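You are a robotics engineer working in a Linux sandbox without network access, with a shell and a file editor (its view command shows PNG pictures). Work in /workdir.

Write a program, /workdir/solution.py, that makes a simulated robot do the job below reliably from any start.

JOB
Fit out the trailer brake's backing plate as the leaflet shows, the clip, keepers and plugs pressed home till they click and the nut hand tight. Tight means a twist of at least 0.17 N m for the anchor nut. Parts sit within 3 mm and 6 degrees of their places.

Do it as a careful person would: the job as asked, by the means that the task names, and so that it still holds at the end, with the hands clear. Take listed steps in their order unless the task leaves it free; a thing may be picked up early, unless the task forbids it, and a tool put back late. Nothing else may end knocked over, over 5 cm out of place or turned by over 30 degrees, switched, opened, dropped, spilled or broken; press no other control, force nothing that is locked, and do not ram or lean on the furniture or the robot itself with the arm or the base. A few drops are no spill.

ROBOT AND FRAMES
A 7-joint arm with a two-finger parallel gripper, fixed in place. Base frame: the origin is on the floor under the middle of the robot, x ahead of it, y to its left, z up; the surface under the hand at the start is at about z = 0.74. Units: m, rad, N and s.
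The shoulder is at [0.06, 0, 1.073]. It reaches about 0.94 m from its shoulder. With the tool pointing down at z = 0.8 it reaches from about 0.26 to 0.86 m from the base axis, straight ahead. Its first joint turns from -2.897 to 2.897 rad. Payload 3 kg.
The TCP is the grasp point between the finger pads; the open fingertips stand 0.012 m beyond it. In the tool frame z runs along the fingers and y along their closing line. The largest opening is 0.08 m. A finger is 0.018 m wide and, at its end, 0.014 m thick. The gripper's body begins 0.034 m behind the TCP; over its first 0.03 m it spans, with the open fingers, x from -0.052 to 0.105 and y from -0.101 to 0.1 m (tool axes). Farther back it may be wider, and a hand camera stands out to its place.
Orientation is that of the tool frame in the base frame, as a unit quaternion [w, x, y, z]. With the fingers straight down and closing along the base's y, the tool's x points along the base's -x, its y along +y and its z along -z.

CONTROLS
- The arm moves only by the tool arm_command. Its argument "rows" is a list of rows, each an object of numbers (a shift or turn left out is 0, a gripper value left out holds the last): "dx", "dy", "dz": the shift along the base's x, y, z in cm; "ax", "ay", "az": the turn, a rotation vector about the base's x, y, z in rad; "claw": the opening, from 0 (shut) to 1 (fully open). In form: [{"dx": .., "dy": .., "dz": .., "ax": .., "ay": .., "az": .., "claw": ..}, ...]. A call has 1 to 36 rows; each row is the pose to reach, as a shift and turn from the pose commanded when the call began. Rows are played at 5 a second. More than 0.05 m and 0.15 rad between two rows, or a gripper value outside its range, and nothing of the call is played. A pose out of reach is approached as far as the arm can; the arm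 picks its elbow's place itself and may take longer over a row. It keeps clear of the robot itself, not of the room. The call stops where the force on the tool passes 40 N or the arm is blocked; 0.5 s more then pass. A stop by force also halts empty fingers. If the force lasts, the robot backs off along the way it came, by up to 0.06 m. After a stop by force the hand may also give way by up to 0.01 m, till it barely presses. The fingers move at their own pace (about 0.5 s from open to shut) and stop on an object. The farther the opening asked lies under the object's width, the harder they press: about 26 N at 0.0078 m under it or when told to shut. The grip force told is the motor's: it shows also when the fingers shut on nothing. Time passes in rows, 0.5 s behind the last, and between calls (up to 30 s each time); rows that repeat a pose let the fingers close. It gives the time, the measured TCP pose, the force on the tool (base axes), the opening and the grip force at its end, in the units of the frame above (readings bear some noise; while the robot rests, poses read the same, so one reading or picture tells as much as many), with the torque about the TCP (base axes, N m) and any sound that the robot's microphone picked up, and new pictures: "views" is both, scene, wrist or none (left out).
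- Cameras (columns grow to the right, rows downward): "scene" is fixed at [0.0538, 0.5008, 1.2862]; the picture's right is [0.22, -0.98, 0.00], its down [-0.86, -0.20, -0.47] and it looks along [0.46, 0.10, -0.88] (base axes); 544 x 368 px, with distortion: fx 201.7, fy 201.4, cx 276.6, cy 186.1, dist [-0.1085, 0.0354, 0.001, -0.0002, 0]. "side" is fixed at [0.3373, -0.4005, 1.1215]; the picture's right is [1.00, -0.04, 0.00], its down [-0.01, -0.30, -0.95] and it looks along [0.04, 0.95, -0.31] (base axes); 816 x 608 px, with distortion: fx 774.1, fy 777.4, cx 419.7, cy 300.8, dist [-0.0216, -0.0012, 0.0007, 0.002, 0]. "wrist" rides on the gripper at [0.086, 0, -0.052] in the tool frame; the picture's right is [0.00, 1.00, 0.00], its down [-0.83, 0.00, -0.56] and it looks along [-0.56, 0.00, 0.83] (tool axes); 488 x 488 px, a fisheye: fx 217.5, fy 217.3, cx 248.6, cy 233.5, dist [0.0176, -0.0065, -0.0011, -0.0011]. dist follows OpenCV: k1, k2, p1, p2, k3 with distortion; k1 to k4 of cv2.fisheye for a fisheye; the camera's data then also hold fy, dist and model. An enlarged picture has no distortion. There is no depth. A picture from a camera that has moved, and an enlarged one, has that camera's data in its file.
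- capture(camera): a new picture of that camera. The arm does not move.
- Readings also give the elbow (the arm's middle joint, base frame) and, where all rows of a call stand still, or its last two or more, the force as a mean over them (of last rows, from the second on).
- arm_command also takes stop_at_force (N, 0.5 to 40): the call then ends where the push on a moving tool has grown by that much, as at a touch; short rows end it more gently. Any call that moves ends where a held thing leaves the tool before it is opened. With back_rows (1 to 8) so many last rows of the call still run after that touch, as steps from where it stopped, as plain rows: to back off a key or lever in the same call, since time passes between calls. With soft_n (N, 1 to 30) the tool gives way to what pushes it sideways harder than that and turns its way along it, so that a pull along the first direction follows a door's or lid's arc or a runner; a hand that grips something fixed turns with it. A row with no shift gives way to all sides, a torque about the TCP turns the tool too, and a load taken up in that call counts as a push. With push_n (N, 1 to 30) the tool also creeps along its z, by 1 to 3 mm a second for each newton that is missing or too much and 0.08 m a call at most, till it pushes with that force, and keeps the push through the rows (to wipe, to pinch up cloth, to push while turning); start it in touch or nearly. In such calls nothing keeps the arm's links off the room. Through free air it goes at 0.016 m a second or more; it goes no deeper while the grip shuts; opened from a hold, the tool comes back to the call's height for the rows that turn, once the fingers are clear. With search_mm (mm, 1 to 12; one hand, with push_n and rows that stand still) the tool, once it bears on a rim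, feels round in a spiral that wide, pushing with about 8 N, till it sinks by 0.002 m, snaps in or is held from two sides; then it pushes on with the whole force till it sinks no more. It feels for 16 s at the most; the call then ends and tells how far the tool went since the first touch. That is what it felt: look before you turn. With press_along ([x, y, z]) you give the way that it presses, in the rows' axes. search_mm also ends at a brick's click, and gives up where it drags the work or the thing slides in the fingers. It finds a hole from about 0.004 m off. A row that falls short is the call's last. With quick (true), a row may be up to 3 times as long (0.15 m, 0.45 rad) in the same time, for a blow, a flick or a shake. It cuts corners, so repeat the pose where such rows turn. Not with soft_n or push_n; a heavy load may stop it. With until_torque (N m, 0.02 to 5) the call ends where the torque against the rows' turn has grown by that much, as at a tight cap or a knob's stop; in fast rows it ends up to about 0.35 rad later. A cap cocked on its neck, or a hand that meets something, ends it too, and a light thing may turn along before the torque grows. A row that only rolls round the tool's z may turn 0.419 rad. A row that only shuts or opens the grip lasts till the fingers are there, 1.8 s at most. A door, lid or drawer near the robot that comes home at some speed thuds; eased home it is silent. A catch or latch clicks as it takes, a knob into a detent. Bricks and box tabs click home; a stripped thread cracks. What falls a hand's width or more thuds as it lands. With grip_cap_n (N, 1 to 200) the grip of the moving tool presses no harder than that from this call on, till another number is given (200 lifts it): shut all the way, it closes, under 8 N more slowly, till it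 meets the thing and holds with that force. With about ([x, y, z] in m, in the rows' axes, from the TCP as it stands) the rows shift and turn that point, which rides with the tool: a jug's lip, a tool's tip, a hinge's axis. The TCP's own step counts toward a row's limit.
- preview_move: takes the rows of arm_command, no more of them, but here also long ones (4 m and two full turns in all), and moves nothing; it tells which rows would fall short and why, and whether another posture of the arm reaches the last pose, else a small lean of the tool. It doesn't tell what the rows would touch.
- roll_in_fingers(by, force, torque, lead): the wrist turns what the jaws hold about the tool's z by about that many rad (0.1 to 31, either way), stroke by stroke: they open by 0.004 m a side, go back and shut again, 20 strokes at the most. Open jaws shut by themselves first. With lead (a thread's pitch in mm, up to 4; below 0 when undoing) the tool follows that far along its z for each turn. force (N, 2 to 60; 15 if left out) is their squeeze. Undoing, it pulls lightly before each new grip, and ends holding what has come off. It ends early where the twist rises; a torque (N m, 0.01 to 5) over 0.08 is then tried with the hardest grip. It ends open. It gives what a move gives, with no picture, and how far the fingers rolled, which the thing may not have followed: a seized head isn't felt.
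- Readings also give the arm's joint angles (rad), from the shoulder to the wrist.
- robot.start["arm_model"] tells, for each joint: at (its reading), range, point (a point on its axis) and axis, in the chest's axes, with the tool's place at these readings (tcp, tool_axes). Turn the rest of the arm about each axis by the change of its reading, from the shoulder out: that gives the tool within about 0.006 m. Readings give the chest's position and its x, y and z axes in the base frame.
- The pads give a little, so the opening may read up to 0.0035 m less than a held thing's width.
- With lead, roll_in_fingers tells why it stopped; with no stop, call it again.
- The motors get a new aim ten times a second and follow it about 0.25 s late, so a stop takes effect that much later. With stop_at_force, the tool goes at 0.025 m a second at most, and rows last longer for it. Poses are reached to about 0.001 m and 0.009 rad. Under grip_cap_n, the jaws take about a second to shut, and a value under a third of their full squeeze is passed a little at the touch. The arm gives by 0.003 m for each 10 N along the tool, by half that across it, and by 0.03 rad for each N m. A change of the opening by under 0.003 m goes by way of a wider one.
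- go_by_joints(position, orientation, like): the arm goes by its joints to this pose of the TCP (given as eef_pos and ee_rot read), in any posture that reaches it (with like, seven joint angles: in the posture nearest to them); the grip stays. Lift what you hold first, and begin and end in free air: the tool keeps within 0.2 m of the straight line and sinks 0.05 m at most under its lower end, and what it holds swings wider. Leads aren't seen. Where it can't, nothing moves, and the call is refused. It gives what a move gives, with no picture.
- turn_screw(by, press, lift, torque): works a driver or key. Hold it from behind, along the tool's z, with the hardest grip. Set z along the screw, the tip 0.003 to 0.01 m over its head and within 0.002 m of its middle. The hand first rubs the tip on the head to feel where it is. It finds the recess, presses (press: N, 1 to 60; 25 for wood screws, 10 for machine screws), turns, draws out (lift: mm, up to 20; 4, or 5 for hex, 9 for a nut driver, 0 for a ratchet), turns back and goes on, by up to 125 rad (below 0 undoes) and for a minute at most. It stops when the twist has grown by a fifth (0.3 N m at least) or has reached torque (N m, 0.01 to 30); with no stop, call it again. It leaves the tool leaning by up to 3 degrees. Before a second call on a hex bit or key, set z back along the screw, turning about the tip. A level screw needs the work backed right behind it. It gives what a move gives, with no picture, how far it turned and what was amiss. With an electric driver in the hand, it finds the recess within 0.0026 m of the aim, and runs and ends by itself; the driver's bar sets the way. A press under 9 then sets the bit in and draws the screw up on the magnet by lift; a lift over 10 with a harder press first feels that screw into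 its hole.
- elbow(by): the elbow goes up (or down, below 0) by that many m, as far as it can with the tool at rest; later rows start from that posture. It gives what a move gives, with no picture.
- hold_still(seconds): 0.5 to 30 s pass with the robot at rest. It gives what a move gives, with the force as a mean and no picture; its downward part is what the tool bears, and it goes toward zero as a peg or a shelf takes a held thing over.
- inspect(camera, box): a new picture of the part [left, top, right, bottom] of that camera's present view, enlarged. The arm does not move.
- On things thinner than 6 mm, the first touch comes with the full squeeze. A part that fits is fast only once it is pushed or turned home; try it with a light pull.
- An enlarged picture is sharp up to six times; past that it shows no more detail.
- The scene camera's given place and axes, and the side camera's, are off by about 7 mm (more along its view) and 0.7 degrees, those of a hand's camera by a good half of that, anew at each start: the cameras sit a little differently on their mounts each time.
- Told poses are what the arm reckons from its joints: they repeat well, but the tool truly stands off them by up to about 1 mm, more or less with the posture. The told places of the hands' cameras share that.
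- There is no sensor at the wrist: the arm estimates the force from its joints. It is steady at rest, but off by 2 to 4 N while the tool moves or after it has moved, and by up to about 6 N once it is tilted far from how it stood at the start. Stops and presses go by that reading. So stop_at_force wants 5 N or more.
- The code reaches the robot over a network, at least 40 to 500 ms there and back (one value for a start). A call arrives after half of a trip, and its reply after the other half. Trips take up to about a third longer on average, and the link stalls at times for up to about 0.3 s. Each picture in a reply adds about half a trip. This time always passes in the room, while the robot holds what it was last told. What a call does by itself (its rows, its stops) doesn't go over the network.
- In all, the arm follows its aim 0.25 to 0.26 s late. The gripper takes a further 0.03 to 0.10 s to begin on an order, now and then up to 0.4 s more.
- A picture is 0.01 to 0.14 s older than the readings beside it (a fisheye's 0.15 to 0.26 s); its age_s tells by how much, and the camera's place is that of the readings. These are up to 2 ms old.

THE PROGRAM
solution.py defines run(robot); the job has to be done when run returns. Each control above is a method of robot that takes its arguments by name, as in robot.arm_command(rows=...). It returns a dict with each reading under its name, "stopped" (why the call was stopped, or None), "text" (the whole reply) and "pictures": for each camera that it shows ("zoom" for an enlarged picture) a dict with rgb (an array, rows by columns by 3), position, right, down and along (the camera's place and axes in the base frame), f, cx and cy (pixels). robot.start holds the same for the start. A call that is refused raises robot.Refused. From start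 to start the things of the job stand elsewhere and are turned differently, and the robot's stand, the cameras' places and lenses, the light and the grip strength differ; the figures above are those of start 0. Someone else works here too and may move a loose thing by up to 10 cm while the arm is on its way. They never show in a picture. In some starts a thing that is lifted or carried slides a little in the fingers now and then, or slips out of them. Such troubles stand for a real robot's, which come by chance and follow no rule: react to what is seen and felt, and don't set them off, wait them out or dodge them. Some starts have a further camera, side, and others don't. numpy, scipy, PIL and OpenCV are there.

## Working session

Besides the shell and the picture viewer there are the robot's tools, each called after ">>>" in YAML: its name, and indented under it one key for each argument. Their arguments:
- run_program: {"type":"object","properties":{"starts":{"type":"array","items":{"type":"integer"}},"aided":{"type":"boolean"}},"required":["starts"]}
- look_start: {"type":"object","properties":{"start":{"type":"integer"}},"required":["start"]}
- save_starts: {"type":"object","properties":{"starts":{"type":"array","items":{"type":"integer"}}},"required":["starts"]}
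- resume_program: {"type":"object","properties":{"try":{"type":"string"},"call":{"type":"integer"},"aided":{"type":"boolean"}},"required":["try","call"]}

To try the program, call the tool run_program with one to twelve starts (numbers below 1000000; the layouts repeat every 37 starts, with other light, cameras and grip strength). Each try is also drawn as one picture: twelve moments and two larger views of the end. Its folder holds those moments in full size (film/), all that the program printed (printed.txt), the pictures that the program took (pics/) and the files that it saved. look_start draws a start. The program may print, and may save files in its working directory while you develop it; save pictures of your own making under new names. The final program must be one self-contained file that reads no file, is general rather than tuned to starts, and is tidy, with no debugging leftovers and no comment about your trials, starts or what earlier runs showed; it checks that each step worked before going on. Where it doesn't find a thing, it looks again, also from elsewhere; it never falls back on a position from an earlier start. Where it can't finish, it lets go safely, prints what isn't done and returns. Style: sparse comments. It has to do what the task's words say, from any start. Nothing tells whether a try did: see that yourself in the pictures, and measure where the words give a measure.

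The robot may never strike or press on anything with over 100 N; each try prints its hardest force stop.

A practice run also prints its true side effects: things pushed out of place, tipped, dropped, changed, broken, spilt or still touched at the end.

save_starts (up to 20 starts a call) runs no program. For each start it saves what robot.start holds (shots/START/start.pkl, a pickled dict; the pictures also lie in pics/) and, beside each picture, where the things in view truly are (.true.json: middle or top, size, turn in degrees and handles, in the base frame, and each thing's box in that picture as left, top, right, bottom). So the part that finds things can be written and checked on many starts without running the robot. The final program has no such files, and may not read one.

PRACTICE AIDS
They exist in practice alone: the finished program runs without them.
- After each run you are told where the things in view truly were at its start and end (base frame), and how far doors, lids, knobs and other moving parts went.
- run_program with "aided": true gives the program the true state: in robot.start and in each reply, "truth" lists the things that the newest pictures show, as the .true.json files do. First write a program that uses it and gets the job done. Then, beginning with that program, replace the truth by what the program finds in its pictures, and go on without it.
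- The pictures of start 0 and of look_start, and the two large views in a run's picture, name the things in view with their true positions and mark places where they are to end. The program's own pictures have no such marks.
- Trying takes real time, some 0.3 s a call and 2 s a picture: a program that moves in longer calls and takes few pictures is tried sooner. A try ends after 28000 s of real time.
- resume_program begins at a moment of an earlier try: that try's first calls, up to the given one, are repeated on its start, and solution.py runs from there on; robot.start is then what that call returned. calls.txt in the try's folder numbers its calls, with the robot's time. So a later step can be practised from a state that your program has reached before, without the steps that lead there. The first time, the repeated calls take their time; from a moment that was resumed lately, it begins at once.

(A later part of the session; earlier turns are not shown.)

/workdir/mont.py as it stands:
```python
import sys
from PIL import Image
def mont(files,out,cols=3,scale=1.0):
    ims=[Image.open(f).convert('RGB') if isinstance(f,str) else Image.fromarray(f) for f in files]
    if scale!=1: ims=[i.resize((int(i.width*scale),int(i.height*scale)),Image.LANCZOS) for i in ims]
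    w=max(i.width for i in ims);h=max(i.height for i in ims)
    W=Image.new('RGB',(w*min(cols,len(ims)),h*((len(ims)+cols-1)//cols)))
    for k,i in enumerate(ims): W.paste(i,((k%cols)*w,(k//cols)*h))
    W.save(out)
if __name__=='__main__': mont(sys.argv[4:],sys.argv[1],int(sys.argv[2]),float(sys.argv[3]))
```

```bash
cd /workdir && ls && wc -l src/*.py && cat src/f_job.py
```

```text
__pycache__
all.txt
ba.py
base.py
data0.pkl
dev.py
devrun.py
fitbig.py
fitplate.py
fitplate2.py
fitplate3.py
fitsmall.py
lst.py
mont.py
pfit.py
pics
runs
shots
show.py
solution.py
src
start0
t1.py
t10.py
t11.py
t2.py
t3.py
t4.py
t5.py
t6.py
t7.py
t8.py
t9.py
tcal.py
tmp
x0.npy
x0b.npy
  393 src/a_geo.py
  166 src/b_models.py
  173 src/c_arm.py
  440 src/d_see.py
  315 src/e_plan.py
  460 src/f_job.py
 1947 total


# ---------------------------------------------------------------- the job

class Step:
    """A part's place on the plate or the lever, and the heights above it (mm) at which it meets its pins."""

    def __init__(self, name, at, height, entries, fastening=None):
        self.kind, self.fastening, self.on_lever = KINDS[name], fastening, at == POST
        self.place = pose(np.r_[at, height] * MM, rot(np.pi / 2 * Y) if name == "adjuster" else None)
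        self.entries = np.array(entries) * MM


STEPS = ([Step("lever", (0, 0), 0, (24.1, 14)), Step("green spring", POST, 14.1, (43,)),
          Step("magnet", POST, 30.2, (30.8,)), Step("clip", POST, 47, (10.8,), "press"),
          Step("brown shoe", (0, 0), 0, (39.7, 11.7)), Step("grey shoe", (0, 0), 0, (39.7, 11.7))]
         + [Step("plug", at, 10.25, (7.1,), "press") for at in SOCKETS] + [Step("adjuster", CRADLE, 18, (13.4, 6.7))]
         + [Step("seat", at, 24.3, (36.6,)) for at in HOLD_PINS]
         + [Step("red spring", at, 37.8, (31.2,)) for at in HOLD_PINS]
         + [Step("keeper", at, 54, (9.6,), "press") for at in HOLD_PINS]
         + [Step("washer", STUD, 23.8, (19.6,)), Step("nut", STUD, 31.4, (16.4,), "screw")])

PLATE_LEVEL = 0.74 + TABLE_TO_PLATE
STANDOFF = 0.045
TOUCH = 7


class Stuck(Exception):
    """The job can't go on."""


class Job:
    def __init__(self, robot):
        self.robot, self.arm = robot, Arm(robot)
        self.bench = self.planner = self.lever = None
        self.held = self.hold = self.width = None
        self.surveys = 0

    # ------------------------------------------------------------ getting about

    def outline(self):
        """Points on the hand and on what it holds."""
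        hand = hand_points(FULLY_OPEN, 0.04, 0)[0]
        return hand if self.held is None else np.vstack([hand, apply(self.hold, self.held.kind.sparse)])

    def travel(self, T, claw=None):
        """Goes to T over the top of everything. True if the arm got there."""
        arm, points, obstacles = self.arm, self.outline(), Obstacles(self.bench, self.held)

        def lowest(P):
            return P[2, 3] + (points @ P[2, :3]).min() - self.bench.plate[2, 3]

        def raised(P, level):
            return arm.within_reach(shifted(P, (level - lowest(P)) * Z)) if lowest(P) < level else P

        for level in np.arange(0.075, 0.34, 0.025):
            corners = [raised(arm.aim, level), raised(T, level)]
            way = arm.route(corners, 0.025, 0.15)
            way = way[next(k for k, P in enumerate(way) if P is corners[0]):]
            if all(lowest(P) > 0.06 and obstacles.depth(P, points, 3) < -0.005 for P in way):
                break
        corners = [P for P in corners if P is not arm.aim and P is not T]
        if arm.go(*corners, T, rest=1, claw=claw):
            return True
        log("travel failed", arm.stopped)  # dev
        self.planner.failed.append(T)
        return False

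    def slide(self, T, zones=(0,), force=TOUCH):
        """Goes straight to T till something is touched, slowly at these distances from T."""
        start = self.arm.aim
        way = difference(start, T)
        left, poses = norm(way[:3]), []
        while left > 0:
            left = max(0, left - (1 * MM if any(-3 * MM < left - zone < 4.5 * MM for zone in zones) else 3.5 * MM))
            poses.append(nudged(T, way * left / norm(way[:3])))
        return self.arm.play(poses, touching=True, stop_at_force=force)

    def back_out(self, distance=STANDOFF):
        self.arm.go(*(shifted(self.arm.aim, d * way_out(self.arm.aim)) for d in (min(0.01, distance / 2), distance)),
                    step=0.012, rest=1)

    # ------------------------------------------------------------ looking

    def find_plate(self):
        arm = self.arm
        for toward, out in ((0.65, 0.5), (0.3, 0.55), (1.0, 0.55), (0.65, 0.62), (-0.2, 0.5), (1.5, 0.5)):
            arm.go(pose(arm.shoulder * [1, 1, 0] + out * heading(toward) + 1.08 * Z,
                        attitude(toward, 0.3 * heading(toward + np.pi / 2))), rest=1)
            found = blue_centre(arm.picture(), PLATE_LEVEL - 3 * MM)
            if found is None:
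                continue
            plate = pose(np.r_[found[0][:2], PLATE_LEVEL], rot((found[1] - np.pi / 2) * Z))
            views = []
            for yaw, tilt, distance, slant in ((-1.5, 0, 0.27, 0.35), (-0.6, 0.3, 0.25, 0.1), (0.4, 0, 0.26, 0.45),
                                               (1.4, -0.25, 0.3, 0.55), (2.2, 0.2, 0.26, 0.15), (3.1, 0, 0.27, 0.35)):
                T = viewpoint(plate[:3, 3], distance, slant, bearing(plate[:3, 3] - arm.shoulder) + yaw, tilt)
                arm.go(arm.within_reach(T), rest=1)
                views.append(arm.picture(apply(plate, [0.135 * heading(a) for a in np.arange(8) * np.pi / 4])))
            stages = ([(PLATE_CENTRE, r) for r in (30, 16, 8, 4)] + [(PLATE_ROUGHLY, r) for r in (8, 5, 3)]
                      + [(PLATE, r) for r in (5, 4, 3, 2, 2)])
            plate, mount_error = fit_plate_and_mount(views, plate, np.eye(4), stages)
            if np.mean([support(view, PLATE, plate)[0] for view in views]) > 0.5:
                arm.mount_error, arm.white = mount_error, plate_grey(views, plate)
                return plate, views
        raise Stuck("the backing plate was not found")

    def sweep(self, plate, along, across):
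        """Pictures of the whole bench from a row of places."""
        arm, views = self.arm, []
        for u in along + np.linspace(-0.37, 0.43, 5):
            options = [viewpoint(apply(plate, [u, across, TABLE]), 0.35, slant, bearing(-plate[:3, 0]), tilt)
                       for slant, tilt in ((0.1, 0.25), (0.2, 0.1), (0.3, 0), (0.45, -0.15), (0, 0.4), (-0.2, 0.5))]
            T = next((T for T in options if arm.reaches(T, 0.01)), arm.within_reach(options[0]))
            if self.bench:
                self.travel(T, FULLY_OPEN)
            else:
                arm.go(T, rest=1)
            views.append(arm.picture())
            for vs in ((-0.25, 0.04), (0.0, 0.29)):
                views.append(arm.picture(apply(plate, [(u + du, v, TABLE) for du in (-0.12, 0.12) for v in vs])))
        return views

    def get_bearings(self):
        plate, close = self.find_plate()
        views = self.sweep(plate, 0, 0)
        plate, self.arm.mount_error = fit_plate_and_mount(close + [v for v in views[3:12] if v.dist is None], plate,
                                                          self.arm.mount_error, [(PLATE, r) for r in (3, 2, 2)])
        for view in views:
            view.cam = view.told @ self.arm.mount_error
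        self.bench = Bench(plate)
        self.planner = Planner(self.arm, self.bench)
        leaflet = find_leaflet(self.bench, views)
        if leaflet is not None:
            self.bench.add_leaflet(leaflet)
        take_stock(self.bench, views)
        log("plate", plate[:3, 3] / MM, difference(self.arm.mount_error, np.eye(4)) / MM, leaflet is not None)  # dev
        log_stock(self.bench)  # dev

    def survey(self):
        self.surveys += 1
        along, across = ((0, 0), (-0.07, -0.08), (0.07, 0.04))[self.surveys % 3]
        views = self.sweep(self.bench.plate, along, across)
        keep("survey", views, self)  # dev
        take_stock(self.bench, views)
        log_stock(self.bench)  # dev

    def viewpoints(self, part):
        """Two tool poses from which a part shows well, from different sides."""
        arm, kind, centre = self.arm, part.kind, part.centre
        obstacles, hand = Obstacles(self.bench), self.outline()
        others = Obstacles(self.bench, part)
        marks = apply(part.T, kind.sparse[::12]) + 3 * MM * Z
        usual = 0.55 - 2 * kind.radius
        options = []
        for yaw, slant, tilt, farther in itertools.product(np.radians(np.arange(0, 360, 20)), (0, 0.25, -0.3),
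                                                           (0, -0.25, -0.5, 0.25), (1, 1.35)):
            distance = farther * (0.17 + 0.8 * kind.radius)
            T = viewpoint(centre, distance, usual + slant, yaw, tilt)
            if -0.1 < usual + slant + tilt < 0.85 - kind.radius / distance and arm.reaches(T, 0.012):
                eye = arm.camera(T)[:3, 3]
                sight = self.bench.local(marks[:, None] + np.linspace(0.02, 0.6, 40)[:, None] * (eye - marks)[:, None])
                blocked = (others.heights[cells(sight)] > sight[..., 2]).any(1).mean()
                sway, roll = arm.posture(T)[2:]
                options.append((2 * blocked + 0.5 * abs(tilt) + abs(slant) + farther + 0.2 * abs(sway), roll,
                                unit(eye - centre), T))
        chosen, roll, first = [], arm.roll, None
        for _ in range(2):
            options.sort(key=lambda o: o[0] + 0.07 * abs(o[1] - roll) + (
                0 if first is None else 3 * max(0, 1.3 * usual - angle_between(o[2], first))))
            for _, roll, first, T in options:
                if obstacles.depth(T, hand, 3) < -0.008:
                    chosen.append(T)
                    break
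        return chosen

    def picture_of(self, part, margin):
        view = self.arm.picture(apply(part.T, part.kind.sparse), margin)
        view.blockers = self.bench.blockers(part.centre, part)
        return view

    def examine(self, part):
        """Looks closely at a part and corrects its kind and pose. Gives the pictures, or None if it isn't there."""
        views = [self.picture_of(part, 0.016) for T in self.viewpoints(part) if self.travel(T, FULLY_OPEN)]
        self.bench.parts.remove(part)
        names = next(names for names in RIVALS if part.kind.name in names)
        kinds = [KINDS[name] for name in names if KINDS[name] is part.kind or KINDS[name].count > sum(
            p.kind.name == name and (p.fitted or p.confirmed) for p in self.bench.parts)]
        if not views:
            return None
        results = [recognise(self.bench, views, kind, part.centre, 0.008, fine=True) for kind in kinds]
        found = max(results, key=lambda found: found.quality + 0.02 * (found.kind is part.kind))
        keep("examine", views, self, part.kind.name, part.T, found.kind.name, found.T)  # dev
        log("examine", part.kind.name, [(r.kind.name, round(r.quality, 2)) for r in results], "moved",  # dev
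            (found.centre - part.centre) / MM, "tilt", tilt_of(found.T), "gap", self.bench.gap(found.kind, found.T) / MM)  # dev
        if found.quality < CONVINCING:
            return None
        part.kind, part.T, part.quality, part.confirmed = found.kind, found.T, found.quality, True
        self.bench.parts.append(part)
        return views

    def find(self, kind):
        """A loose part of this kind and close pictures of it."""
        for _ in range(4):
            loose = [p for p in self.bench.parts if p.kind is kind and not p.fitted]
            for part in sorted(loose, key=lambda p: norm(p.centre - self.arm.shoulder) + 0.2 * p.tries):
                views = self.examine(part)
                if views and part.kind is kind:
                    return part, views
            self.survey()
        raise Stuck(f"no {kind.name} was found")

    # ------------------------------------------------------------ taking up and setting down

    def take(self, part, views, reach):
        """Grasps and lifts a part. True if it is in the hand."""
        arm, kind = self.arm, part.kind
        T = part.T @ reach.before
        if not self.travel(shifted(T, STANDOFF * way_out(T)), reach.opening):
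            self.planner.failed.append(T)
            return False
        view = self.picture_of(part, 0.008)
        fit = polish([view], kind, part.T, [0.002] * 3 + [0.0005] * 3, 0.4 * kind.scale)
        quality = Judge(self.bench, view, kind, part.centre, 0).rate(fit)
        astray = norm(np.cross(fit[:3, 3] - part.T[:3, 3], unit(part.centre - view.cam[:3, 3])))
        keep("pregrasp", [view], self, kind.name, part.T, fit)  # dev
        log("pregrasp", round(quality, 2), "shift", (fit[:3, 3] - part.T[:3, 3]) / MM, "astray", astray / MM,  # dev
            "tool tilt", tilt_of(T @ FLIPPED), "hold", inv(reach.after)[:3, 3] / MM, "open", reach.opening / MM)  # dev
        if quality < 0.7 * CONVINCING or astray > 2 * MM:
            return False
        part.T = polish(views + [view, view], kind, part.T, [0.001] * 3 + [0.0005] * 3, 0.4 * kind.scale)
        T = part.T @ reach.before
        arm.go(shifted(T, 0.028 * way_out(T)), step=0.01)
        arm.aim = arm.at
        self.slide(T)
        miss = difference(arm.at, T)
        if norm(miss[:3]) < 2.5 * MM:
            if arm.stopped:
                arm.go(shifted(arm.at, 0.6 * MM * way_out(T)))
            arm.grip(0)
            log("gripped", miss / MM, arm.opening / MM, reach.width / MM, arm.force)  # dev
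            if -4.5 * MM < arm.opening - reach.width < 2.5 * MM:
                self.held, self.width, self.hold = part, reach.width, inv(reach.after)
                arm.go(shifted(arm.aim, 0.012 * Z), step=0.004)
                arm.go(shifted(arm.aim, 0.05 * Z), step=0.015, rest=1)
                return self.look_in_hand()
            arm.grip(reach.opening)
        log("take failed", miss / MM, arm.stopped)  # dev
        self.planner.failed.append(T)
        self.back_out()
        return False

    def still_held(self):
        if self.held and self.arm.opening < max(self.width - 6 * MM, 1.5 * MM):
            log("lost", self.held.kind.name)  # dev
            self.bench.parts.remove(self.held)
            self.held = None
        return self.held is not None

    def look_in_hand(self, also=()):
        """Measures how the part sits in the fingers. True if it is there."""
        if not self.still_held():
            return False
        arm, part, kind = self.arm, self.held, self.held.kind
        self.view = view = arm.picture(np.vstack([apply(arm.at @ self.hold, kind.sparse), *also]), 0.007)
        view.hand = hand_shape(self.width + 1.5 * MM), view.tool
        guess = view.tool @ self.hold
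        firm = 0.004 if kind.round and kind.name != "adjuster" else 0.02
        sigma = in_axes(view.tool, [1.5 * MM, 0.7 * MM, 1.5 * MM, firm, 0.03, firm])
        part.T = polish([view], kind, guess, sigma, 0.3 * kind.scale)
        quality = Judge(self.bench, view, kind, part.centre, 0).rate(part.T)
        keep("in hand", [view], self, kind.name, guess, part.T)  # dev
        log("in hand", round(quality, 2), difference(inv(view.tool) @ part.T, self.hold) / MM, arm.opening / MM)  # dev
        self.hold = inv(view.tool) @ part.T
        return True

    def let_go(self, opening):
        part, self.held = self.held, None
        part.T = self.arm.at @ self.hold
        self.arm.grip(opening)
        self.back_out()
        return part

    def set_down(self):
        """Sets the held part down on a free spot, as near upright as the grasp allows."""
        part, planner = self.held, self.planner
        obstacles = Obstacles(self.bench, part)
        for _ in range(3):
            spots = planner.free_spots(obstacles, part.kind, part.centre)
            _, T, opening = planner.laying(obstacles, spots, part.kind, inv(self.hold), self.width)
            if T is None:
                break
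            log("set down", self.bench.local(T[:3, 3]) / MM, "tool", tilt_of(T @ FLIPPED), "part", tilt_of(T @ self.hold))  # dev
            arrived = self.travel(shifted(T, 0.025 * Z))
            if not self.still_held():
                return
            if arrived:
                self.arm.aim = self.arm.at
                self.slide(shifted(T, -0.7 * MM * Z), (1.5 * MM,))
                log("  down", difference(self.arm.at, T) / MM, self.arm.stopped)  # dev
                if self.arm.at[2, 3] < T[2, 3] + 4 * MM:
                    self.let_go(opening)
                    rest = at_rest(part.kind, part.T)
                    part.T, part.confirmed = shifted(rest, -self.bench.gap(part.kind, rest) * Z), False
                    return
            planner.failed.append(T)
        raise Stuck(f"the {part.kind.name} could not be set down")

    # ------------------------------------------------------------ fitting

    def goal(self, step, plate=None):
        plate = self.bench.plate if plate is None else plate
        return plate @ (self.lever if step.on_lever else np.eye(4)) @ step.place

    def sight_goal(self, step, views):
        """The step's place as these pictures show it."""
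        lever = KINDS["lever"]
        fitted = [p for p in self.bench.parts if p.fitted or p is self.held]
        for view in views:
            view.blockers = [(p.kind.shape, p.T) for p in fitted]
        plate = self.bench.plate
        sigma = [1 * MM] * 3 + [0.002, 0.002, 0.003]
        plate = refine(views[:1], PLATE, plate, (4, 3, 2), sigma)
        plate = refine(views, PLATE, plate, (6, 4, 3), sigma, self.bench.plate)
        if step.on_lever:
            for view in views:
                view.blockers = [(p.kind.shape, p.T) for p in fitted if p.kind is not lever] + [(PLATE_FITTINGS, plate)]
            sigma = [0.5 * MM, 0.5 * MM, 0.02 * MM, 0.0002, 0.0002, 0.008]
            self.lever = inv(plate) @ refine(views, lever.shape, plate @ self.lever, (8, 5, 3, 3), sigma)
        keep("sight", views, self, plate)  # dev
        log("sight", difference(plate, self.bench.plate) / MM,  # dev
            *(["post", apply(self.lever, np.r_[POST, 0] * MM) / MM] if step.on_lever else []))  # dev
        return self.goal(step, plate)

    def tool_for(self, goal, T):
        """The tool pose nearest to T that has the held part at the goal."""
        kind, now = self.held.kind, T @ self.hold
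        if kind.round:
            axis = goal[:3, 2] * (np.sign(goal[:3, 2] @ now[:3, 2]) if kind.reversible else 1)
            goal = pose(goal[:3, 3], swing(now[:3, 2], axis) @ now[:3, :3])
        return goal @ inv(self.hold)

    def plan_placing(self, step):
        """The tool's pose for letting go in the step's place, the opening, and how far the part then drops."""
        part, goal = self.held, self.goal(step)
        obstacles = self.planner.around_goal(part, goal)
        for early in (0, 1 * MM, 2.5 * MM):
            _, T, opening = self.planner.placing(obstacles, part.kind, shifted(goal, early * Z), inv(self.hold), self.width)
            if T is not None:
                return shifted(T, -early * Z), opening, early
        return None

    def insert(self, step):
        """Brings the held part down onto its place. Gives the tool's pose for that place and the opening, or None."""
        arm = self.arm
        for attempt in range(4):
            plan = self.plan_placing(step)
            if plan is None:
                return None
            T, opening, early = plan
            entry = step.entries[0]
            hover = shifted(T, (entry + 7 * MM) * Z)
            if attempt and norm(difference(hover, arm.aim)) < 0.1:
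                arrived = arm.go(hover, step=0.01, rest=1)
            else:
                arrived = self.travel(hover)
            if not arrived:
                self.planner.failed.append(T)
            if not self.look_in_hand([self.goal(step)[:3, 3] + entry * Z] * step.kind.round):
                return None
            if not arrived:
                continue
            wide = arm.picture()
            wide.hand = self.view.hand
            T = self.tool_for(self.sight_goal(step, [wide, self.view]), T)
            arm.home_in(shifted(T, (entry + 3 * MM) * Z))
            log("aligned", difference(arm.at, shifted(T, (entry + 3 * MM) * Z)) / MM, "early", early)  # dev
            arm.aim = arm.at
            self.slide(shifted(T, (early or -1 * MM) * Z), np.r_[step.entries + 1 * MM - early, 1 * MM])
            short = arm.at[2, 3] - T[2, 3]
            log("inserted", difference(arm.at, T) / MM, arm.stopped, arm.force)  # dev
            if not self.still_held():
                return None
            if short < {"press": entry - 2.5 * MM, "screw": entry + 1.5 * MM, None: early + 1.5 * MM}[step.fastening]:
                return T, opening
            arm.go(shifted(arm.at, (entry + 7 * MM - short) * Z), step=0.008)
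        return None

    def press_home(self, T):
        """Pushes the held part down till it clicks."""
        arm = self.arm
        for force in (12, 20, 30):
            if arm.sounds:
                break
            self.slide(shifted(arm.aim, -(force * 0.3 * MM + 3 * MM) * Z), (0, 0.006, 0.012), force)
            log("pressed", force, difference(arm.at, T) / MM, arm.stopped, arm.force, arm.sounds)  # dev
        return bool(arm.sounds)

    def screw_down(self, T):
        arm = self.arm
        for _ in range(5):
            reply = arm.read(self.robot.roll_in_fingers(by=12.5, lead=1.5, torque=0.25))
            arm.aim = arm.at
            log("rolled", difference(arm.at, T) / MM, reply["text"])  # dev
            self.picture_of(self.held, 0.02)  # dev
            if arm.stopped:
                break
        return True

    def check(self, part, step):
        """Looks whether the part sits in its place."""
        goal = self.goal(step)
        part.T = self.tool_free_goal(part, goal)
        view = self.picture_of(part, 0.012)
        view.blockers = view.blockers + [(PLATE_FITTINGS, self.bench.plate)]
        fit = polish([view], part.kind, part.T, [1 * MM] * 3 + [0.01] * 3, 0.4 * part.kind.scale)
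        keep("check", [view], self, part.kind.name, part.T, fit)  # dev
        log("check", round(Judge(self.bench, view, part.kind, part.centre, 0).rate(fit), 2), difference(fit, part.T) / MM)  # dev
        if part.kind.name == "lever":
            self.lever = np.eye(4)
        return True

    @staticmethod
    def tool_free_goal(part, goal):
        if not part.kind.round:
            return goal
        axis = goal[:3, 2] * (np.sign(goal[:3, 2] @ part.T[:3, 2]) if part.kind.reversible else 1)
        return pose(goal[:3, 3], swing(part.T[:3, 2], axis) @ part.T[:3, :3])

    def fit(self, step):
        for _ in range(12):
            part, views = self.find(step.kind)
            reach = self.planner.direct(part, self.goal(step))
            direct = reach is not None
            reach = reach or self.planner.indirect(part)
            if reach is None or not self.take(part, views, reach):
                part.tries += 1
                continue
            self.arm.sounds = []
            seated = self.insert(step) if direct else None
            if seated:
                T, opening = seated
                if step.fastening == "press":
                    self.press_home(T)
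                if step.fastening == "screw":
                    self.screw_down(T)
                self.let_go(opening)
                part.fitted = self.check(part, step)
                if part.fitted:
                    return
            elif self.still_held():
                self.set_down()
        raise Stuck(f"the {step.kind.name} could not be fitted")


def run(robot):
    job = Job(robot)
    job.get_bearings()
    for step in STEPS:
        job.fit(step)
```

```bash
cd /workdir && cat src/c_arm.py && cat devrun.py dev.py
```

```text
# ---------------------------------------------------------------- the arm

UPPER_ARM, FOREARM, FOREARM_KINK, WRIST_OFFSET, HAND_LENGTH = 0.3266, 0.3928, 0.211, 0.088, 0.207
STRAIGHT_DOWN = np.diag([-1.0, 1.0, -1.0])


def attitude(yaw, lean=(0, 0, 0)):
    """Fingers down with the camera looking toward yaw, then turned by the rotation vector lean."""
    return rot(lean) @ rot(yaw * Z) @ STRAIGHT_DOWN


def viewpoint(at, distance, slant, yaw, tilt):
    """The tool pose whose camera sees a point from that far and that slant, looking toward yaw."""
    R = attitude(yaw) @ rot(tilt * Y)
    return pose(at + distance * (np.cos(slant) * Z - np.sin(slant) * heading(yaw)) - R @ CAMERA_MOUNT[:3, 3], R)


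def yaw_and_lean(R):
    upright = swing(-Z, R[:, 2])
    return bearing(-(upright.T @ R)[:, 0]), rotvec(upright)


class Arm:
    """Moves the tool to absolute poses, in the frame of the wrist camera's told places."""

    def __init__(self, robot):
        self.robot = robot
        start = robot.start
        model = start["arm_model"]
        self.shoulder = np.array(start["chest position"]) + model["point"][1]
        self.roll_range = model["range"][6]
        self.offsets = []
        self.mount_error, self.white = np.eye(4), np.full(3, 128.0)
        self.claw = FULLY_OPEN
        self.sounds = []
        self.read(start)
        self.aim = self.at

    def read(self, reply):
        w, x, y, z = reply["ee_rot"]
        self.told = pose(reply["eef_pos"], Rotation.from_quat([x, y, z, w]).as_matrix())
        self.at = nudged(self.told, np.mean(self.offsets[-12:], 0)) if self.offsets else self.told
        self.force = np.array(reply["force"], float)
        self.opening = reply["opening"]
        self.roll = reply["joint angles"][6]
        self.stopped = reply["stopped"]
        self.sounds += [line for line in reply["text"].splitlines() if line.startswith(("sound", "heard"))]
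        return reply

    def posture(self, T):
        """Spare reach (m) of the elbow-up posture for a tool pose, and its wrist's bend, sway and roll (rad)."""
        axis = T[:3, 2]
        hub = T[:3, 3] - HAND_LENGTH * axis - self.shoulder
        out = outward = unit(np.cross(axis, np.cross(Z, hub)))
        across = np.cross(axis, outward)
        for _ in range(5):
            wrist = hub - WRIST_OFFSET * out
            span = norm(wrist)
            inner = np.arccos(np.clip((span ** 2 + FOREARM ** 2 - UPPER_ARM ** 2) / (2 * span * FOREARM), -1, 1))
            pitch = np.arcsin(wrist[2] / span) - inner - FOREARM_KINK
            forearm = np.cos(pitch) * unit(wrist * [1, 1, 0]) + np.sin(pitch) * Z
            bend = np.arctan2(forearm @ outward, forearm @ axis)
            sway = np.arctan2(forearm @ across, max(forearm @ outward, 0) + 0.1)
            out = rot(sway * axis) @ outward
        middle = np.mean(self.roll_range)
        roll = middle + wrap(np.arctan2(np.cross(out, -T[:3, 0]) @ axis, -out @ T[:3, 0]) - middle)
        return UPPER_ARM + FOREARM - span, bend, sway, roll

    def reaches(self, T, spare=0.004, slack=0.15):
        left, bend, sway, roll = self.posture(T)
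        slack += 0.3 * abs(sway)
        return (spare < left < 0.46 and bend > -0.3 and abs(sway) < (1.5 if bend > 0.2 else 0.9)
                and self.roll_range[0] + slack < roll < self.roll_range[1] - slack)

    def within_reach(self, T, spare=0.015):
        return shifted(T, unit((T[:3, 3] - self.shoulder) * [1, 1, 0]) * min(0, self.posture(T)[0] - spare))

    def roll_from(self, T, roll):
        """The tool's yaw counted from the arm's plane, unwrapped like the given roll."""
        return roll + wrap(bearing(T[:3, 3] - self.shoulder) - yaw_and_lean(T[:3, :3])[0] - roll)

    def between(self, A, B, roll_a):
        """A function of 0..1 that leads from pose A to B without winding the wrist past its stops."""
        a, b = self.roll_from(A, roll_a), self.roll_from(B, self.posture(B)[3])
        if norm(rotvec(B[:3, :3] @ A[:3, :3].T)) < 0.2:
            b = a + wrap(b - a)
        lean_a, lean_b = yaw_and_lean(A[:3, :3])[1], yaw_and_lean(B[:3, :3])[1]
        yaw_a, yaw_b = bearing(A[:3, 3] - self.shoulder) - a, bearing(B[:3, 3] - self.shoulder) - b

        out_a, out_b = ((T[:3, 3] - self.shoulder) * [1, 1, 0] for T in (A, B))
        far = norm(out_b - out_a) > 0.1

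        def at(t):
            T = pose(A[:3, 3] + t * (B[:3, 3] - A[:3, 3]),
                     attitude(yaw_a + t * (yaw_b - yaw_a), lean_a + t * (lean_b - lean_a)))
            out = out_a + t * (out_b - out_a)
            if far:
                T = shifted(T, unit(out) * max(0, min(0.4, norm(out_a), norm(out_b)) - norm(out)))
            if far or turn > 0.2:
                T = self.within_reach(T, 0.02 * min(1, 5 * t, 5 - 5 * t))
            return T if t < 1 else B
        turn = abs(yaw_b - yaw_a) + norm(lean_b - lean_a)
        return at, turn

    def route(self, waypoints, step=0.04, turn=0.135):
        poses, A, roll = [], self.aim, self.roll
        for B in waypoints:
            at, angle = self.between(A, B, roll)
            n = max(1, int(np.ceil(max(norm(B[:3, 3] - A[:3, 3]) / step, angle / turn))))
            marks = np.arange(1, n + 1) / n if n < 3 else np.r_[(np.arange(n) + 0.5) / n, 1]
            poses += [at(t) for t in marks] + [B] * (n > 2)
            A, roll = B, self.posture(B)[3]
        return poses

    def play(self, poses, claw=None, touching=False, **options):
        """Runs through the poses, one a row. True if nothing stopped the arm."""
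        if claw is not None:
            self.claw = float(np.clip(claw, 0, FULLY_OPEN))
        while poses:
            chunk = []
            for T in poses[:36]:
                d = difference(T, self.aim)
                if chunk and norm(d[3:]) > 2.9:
                    break
                chunk.append(dict(zip(("dx", "dy", "dz", "ax", "ay", "az"), (d * [100, 100, 100, 1, 1, 1]).tolist()),
                                  claw=self.claw / FULLY_OPEN))
            last, poses = poses[len(chunk) - 1], poses[len(chunk):]
            self.read(self.robot.arm_command(rows=chunk, **options))
            astray = not touching and norm(self.at[:3, 3] - last[:3, 3]) > 0.012
            self.aim = self.at if self.stopped or astray else last
            if self.stopped or astray:
                return False
        return True

    def go(self, *waypoints, step=0.04, turn=0.135, rest=0, **options):
        return self.play(self.route(waypoints, step, turn) + [waypoints[-1]] * rest, **options)

    def home_in(self, T):
        """Goes the last bit to T, correcting by the readings."""
        for _ in range(3):
            self.aim = self.at
            if norm(difference(T, self.at) * [1, 1, 0.5, 0.04, 0.04, 0.04]) < 0.3 * MM or not self.go(T, step=0.006, rest=1):
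                break

    def grip(self, width, **options):
        return self.play([self.aim] * 2, claw=width, touching=True, **options)

    def wait(self, seconds=0.5):
        self.read(self.robot.hold_still(seconds=seconds))

    def camera(self, T=None):
        return (self.at if T is None else T) @ CAMERA_MOUNT @ self.mount_error

    def picture(self, points=None, margin=0.0):
        """A wrist picture: the whole view, or enlarged round the given points."""
        if points is None:
            view = View(self.robot.capture(camera="wrist")["pictures"]["wrist"])
        else:
            lens = View(self.robot.start["pictures"]["wrist"])
            local = apply(inv(self.camera()), np.reshape(points, (-1, 3)))
            px = lens.pixels(local)
            pad = max(lens.focal[0] * margin / norm(local).mean(), 4)
            middle = np.clip((px.min(0) + px.max(0)) / 2, 60, lens.size - 60)
            half = np.clip(np.ptp(px, axis=0) / 2 + pad, 36, 170)
            box = np.r_[np.maximum(middle - half, 20), np.minimum(middle + half, lens.size - 20)]
            view = View(self.robot.inspect(camera="wrist", box=box.tolist())["pictures"]["zoom"])
        self.aim = self.at = view.tool = view.told @ inv(CAMERA_MOUNT)
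        self.offsets.append(difference(self.at, self.told))
        view.cam = view.told @ self.mount_error
        view.hand, view.white = (hand_shape(self.opening), view.tool), self.white
        return view
import sys,os,pickle,time,traceback,copy,io
sys.path.insert(0,'/workdir')
from dev import S,np
import sol
from sol import *
cv2.setNumThreads(1)
def fmt(x):
    if isinstance(x,np.ndarray): return '['+' '.join('%.1f'%v for v in x.ravel())+']'
    if isinstance(x,(float,np.floating)): return '%.2f'%x
    return str(x).replace('np.float64','')
class P:
    n=0; t=0; p=np.zeros(3)
    def __init__(s,robot): s.r=robot; s.start=robot.start; s.Refused=robot.Refused
    def __getattr__(s,name):
        f=getattr(s.r,name)
        def call(**k):
            o=f(**k); P.n+=1; P.t=o.get('time',P.t)
            with open('calls.log','a') as L:
                k2={a:(len(b) if a=='rows' else b) for a,b in k.items() if a!='box'}
                extra=[l for l in o['text'].splitlines() if not l.startswith(('time','eef_pos','ee_rot','force','wrist_torque','opening','grip_force','joint','elbow','chest'))]
                if 'rows' in k:
                    r=k['rows'][-1]; c=np.array([r['dx'],r['dy'],r['dz']])*10; extra=['cmd',fmt(c),'err',fmt((np.array(o['eef_pos'])-P.p)*1e3-c)]+[e[:60] for e in extra if not e.startswith('mean')]
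                P.p=np.array(o['eef_pos']) if 'eef_pos' in o else P.p
                print(P.n,fmt(P.t),name,k2,*( [fmt(np.array(o['eef_pos'])*1e3),fmt(np.array(o['force'])),o['opening'],o['grip_force'],np.round(o['joint angles'],2).tolist(),extra] if name not in('inspect','capture') else []),file=L)
            return o
        return call
def log(*a):
    with open('log.txt','a') as L: print(f'{P.n:4d} {P.t:5.0f}',*map(fmt,a),file=L)
class Pk(pickle.Pickler):
    def persistent_id(s,o):
        if isinstance(o,Kind): return ('k',o.name)
        if isinstance(o,Shape):
            for n,k in KINDS.items():
                if k.shape is o: return ('s',n)
            for n in ('PLATE','PLATE_FITTINGS','LEAFLET'):
                if getattr(sol,n) is o: return ('g',n)
        if isinstance(o,P): return ('r','')
class Up(pickle.Unpickler):
    robot=None
    def persistent_load(s,i): return {'k':lambda n:KINDS[n],'s':lambda n:KINDS[n].shape,'g':lambda n:getattr(sol,n),'r':lambda n:s.robot}[i[0]](i[1])
def slim(v):
    v=copy.copy(v); v.blurred={}; v.covered=None; return v
def keep(tag,views,job,*a):
    os.makedirs('keep',exist_ok=True)
    with open(f'keep/{P.n:04d}_{tag.replace(" ","")}.pkl','wb') as f: Pk(f).dump(dict(tag=tag,views=[slim(v) for v in views],plate=job.bench.plate,leaflet=job.bench.leaflet,parts=job.bench.parts,hold=job.hold,width=job.width,lever=job.lever,opening=job.arm.opening,a=a))
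def load(f,robot=None):
    u=Up(open(f,'rb')); u.robot=robot; return u.load()
def tilt_of(T): return round(float(np.degrees(angle_between(T[:3,2],Z))),1)
def log_stock(b):
    log('stock',len(b.parts),'; '.join(f"{p.kind.name} {fmt(b.local(p.centre)[:2]*1e3)} {tilt_of(p.T):.0f} q{p.quality:.2f}" for p in b.parts if not p.fitted))
sol.log,sol.keep,sol.tilt_of,sol.log_stock=log,keep,tilt_of,log_stock
def save(job,k):
    os.makedirs('state',exist_ok=True)
    b=job.bench
    with open(f'state/{k:02d}.pkl','wb') as f: Pk(f).dump(dict(n=P.n,plate=b.plate,leaflet=b.leaflet,parts=b.parts,lever=job.lever,arm={a:v for a,v in vars(job.arm).items() if a!='robot'}))
def play(robot,resume=None,first=0,last=17,only=None):
    robot=P(robot)
    if resume: robot.start=dict(pickle.load(open('/workdir/shots/0/start.pkl','rb')),**{k:v for k,v in robot.start.items() if k!='pictures'})
    if resume: robot.start['pictures']=pickle.load(open(resume+'/start.pkl','rb'))
    pickle.dump(robot.start['pictures'],open('start.pkl','wb'))
    job=Job(robot)
    try:
        if resume:
            d=load(f'{resume}/state/{first:02d}.pkl'); P.n=d['n']
            vars(job.arm).update(d['arm']); job.bench=Bench(d['plate']); job.bench.parts=d['parts']; job.lever=d['lever']
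            if d['leaflet'] is not None: job.bench.add_leaflet(d['leaflet'])
            job.planner=Planner(job.arm,job.bench)
        else: job.get_bearings()
        for k,step in enumerate(STEPS):
            if k<first or k>=last or (only and k not in only): continue
            save(job,k); log('=====',k,step.kind.name,'cpu',time.process_time())
            job.fit(step)
        save(job,last); log('done')
    except Exception: log(traceback.format_exc()); print(traceback.format_exc()[-600:])
import sys,glob,pickle,json,types,os
import numpy as np, cv2
from mont import mont
def source():
    return ''.join(open(f).read() for f in sorted(glob.glob('/workdir/src/*.py')))
def load():
    m=types.ModuleType('sol'); sys.modules['sol']=m
    for f in sorted(glob.glob('/workdir/src/*.py')): exec(compile(open(f).read(),f,'exec'),m.__dict__)
    return m
S=load()
def overlay(view,items,scale=1,spacing=4):
    im=cv2.resize(view.rgb,None,fx=scale,fy=scale,interpolation=cv2.INTER_CUBIC).copy()
    cols=[(255,0,255),(0,255,255),(255,255,0),(0,255,0)]
    for n,(shape,T) in enumerate(items):
        i,t=S.outline(view,shape,T,spacing)
        if len(i)==0: continue
        p,_=S.edge_points(shape,i,t)
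        for u in view.project(S.apply(T,p)):
            x,y=np.round((u+.5)*scale-.5).astype(int)
            k=1+(scale>1); im[max(y,0):y+k,max(x,0):x+k]=cols[n%4]
    return im
def ortho(view,T,half,res,z=0):
    n=int(2*half/res); g=(np.arange(n)-n/2)*res
    P=np.stack(np.broadcast_arrays(g[None,:],-g[:,None],z),-1)
    return S.sample(view.rgb,view.project(S.apply(T,P)))
def grid(im,half,res,step):
    im=im.copy(); n=im.shape[0]
    for v in np.arange(-int(half/step)*step,half,step):
        k=int(round(n/2+v/res))
        if 0<=k<n:
            im[::4,k]=(255,255,0); im[k,::4]=(255,255,0)
            cv2.putText(im,'%d'%round(v*1000),(k+1,10),0,0.33,(255,255,255)); cv2.putText(im,'%d'%round(-v*1000),(0,k-2),0,0.33,(255,255,255))
    return im
def tri(views,pxs):
    A=np.zeros((3,3));b=np.zeros(3)
    for v,p in zip(views,pxs):
        d=v.rays(np.array(p,float)); M=np.eye(3)-np.outer(d,d); A+=M; b+=M@v.cam[:3,3]
    return np.linalg.solve(A,b)
from PIL import Image
def pics(run,pat='*'):
    out=[]
    for f in sorted(glob.glob(f'{run}/pics/{pat}.png')):
        p=json.load(open(f[:-3]+'json')); p['rgb']=np.array(Image.open(f).convert('RGB')); p['name']=os.path.basename(f)[:-4]; out.append(p)
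    return out
_a=np.arctan2(0.5626,0.8267)
MOUNT=S.pose([0.0865,0,-0.052],np.array([[0,1,0],[-np.cos(_a),0,-np.sin(_a)],[-np.sin(_a),0,np.cos(_a)]]).T)
NAMES={'curved magnet lever':'lever','short green spring':'green spring','round brake magnet':'magnet','brown lined brake shoe':'brown shoe','grey lined brake shoe':'grey shoe','star wheel adjuster':'adjuster','spring seat':'seat','red hold down spring':'red spring','wide anchor washer':'washer','white magnet clip':'clip','gold spring keeper':'keeper','rubber blanking plug':'plug','anchor nut':'nut'}
STARTS=(0,1,3,4,7,8,10,13,18,23,24)
def truth(s):
    seen={}
    for f in glob.glob(f'/workdir/shots/{s%37}/pics/*.true.json'):
        for t in json.load(open(f))['things']:
            if t['name'] in NAMES: seen[(t['name'],tuple(t['centre']))]=(NAMES[t['name']],np.array(t['centre']),t['tilt'],t['yaw'])
    return list(seen.values())
def data(s):
    d=pickle.load(open(f'/workdir/runs/009_start{s}/log2.pkl','rb'))
    for v in d['survey']+d['fish']+d['calib']:
        v.blockers=[]; v.hand=(S.hand_shape(0.08),v.tool); v.covered=None; v.known=np.ones((488,488),bool); v.white=np.zeros(3)
    w=S.plate_grey(d['calib'],d['P'])
    for v in d['survey']+d['fish']+d['calib']: v.white=w
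    return d
np.set_printoptions(suppress=True,linewidth=170)
```

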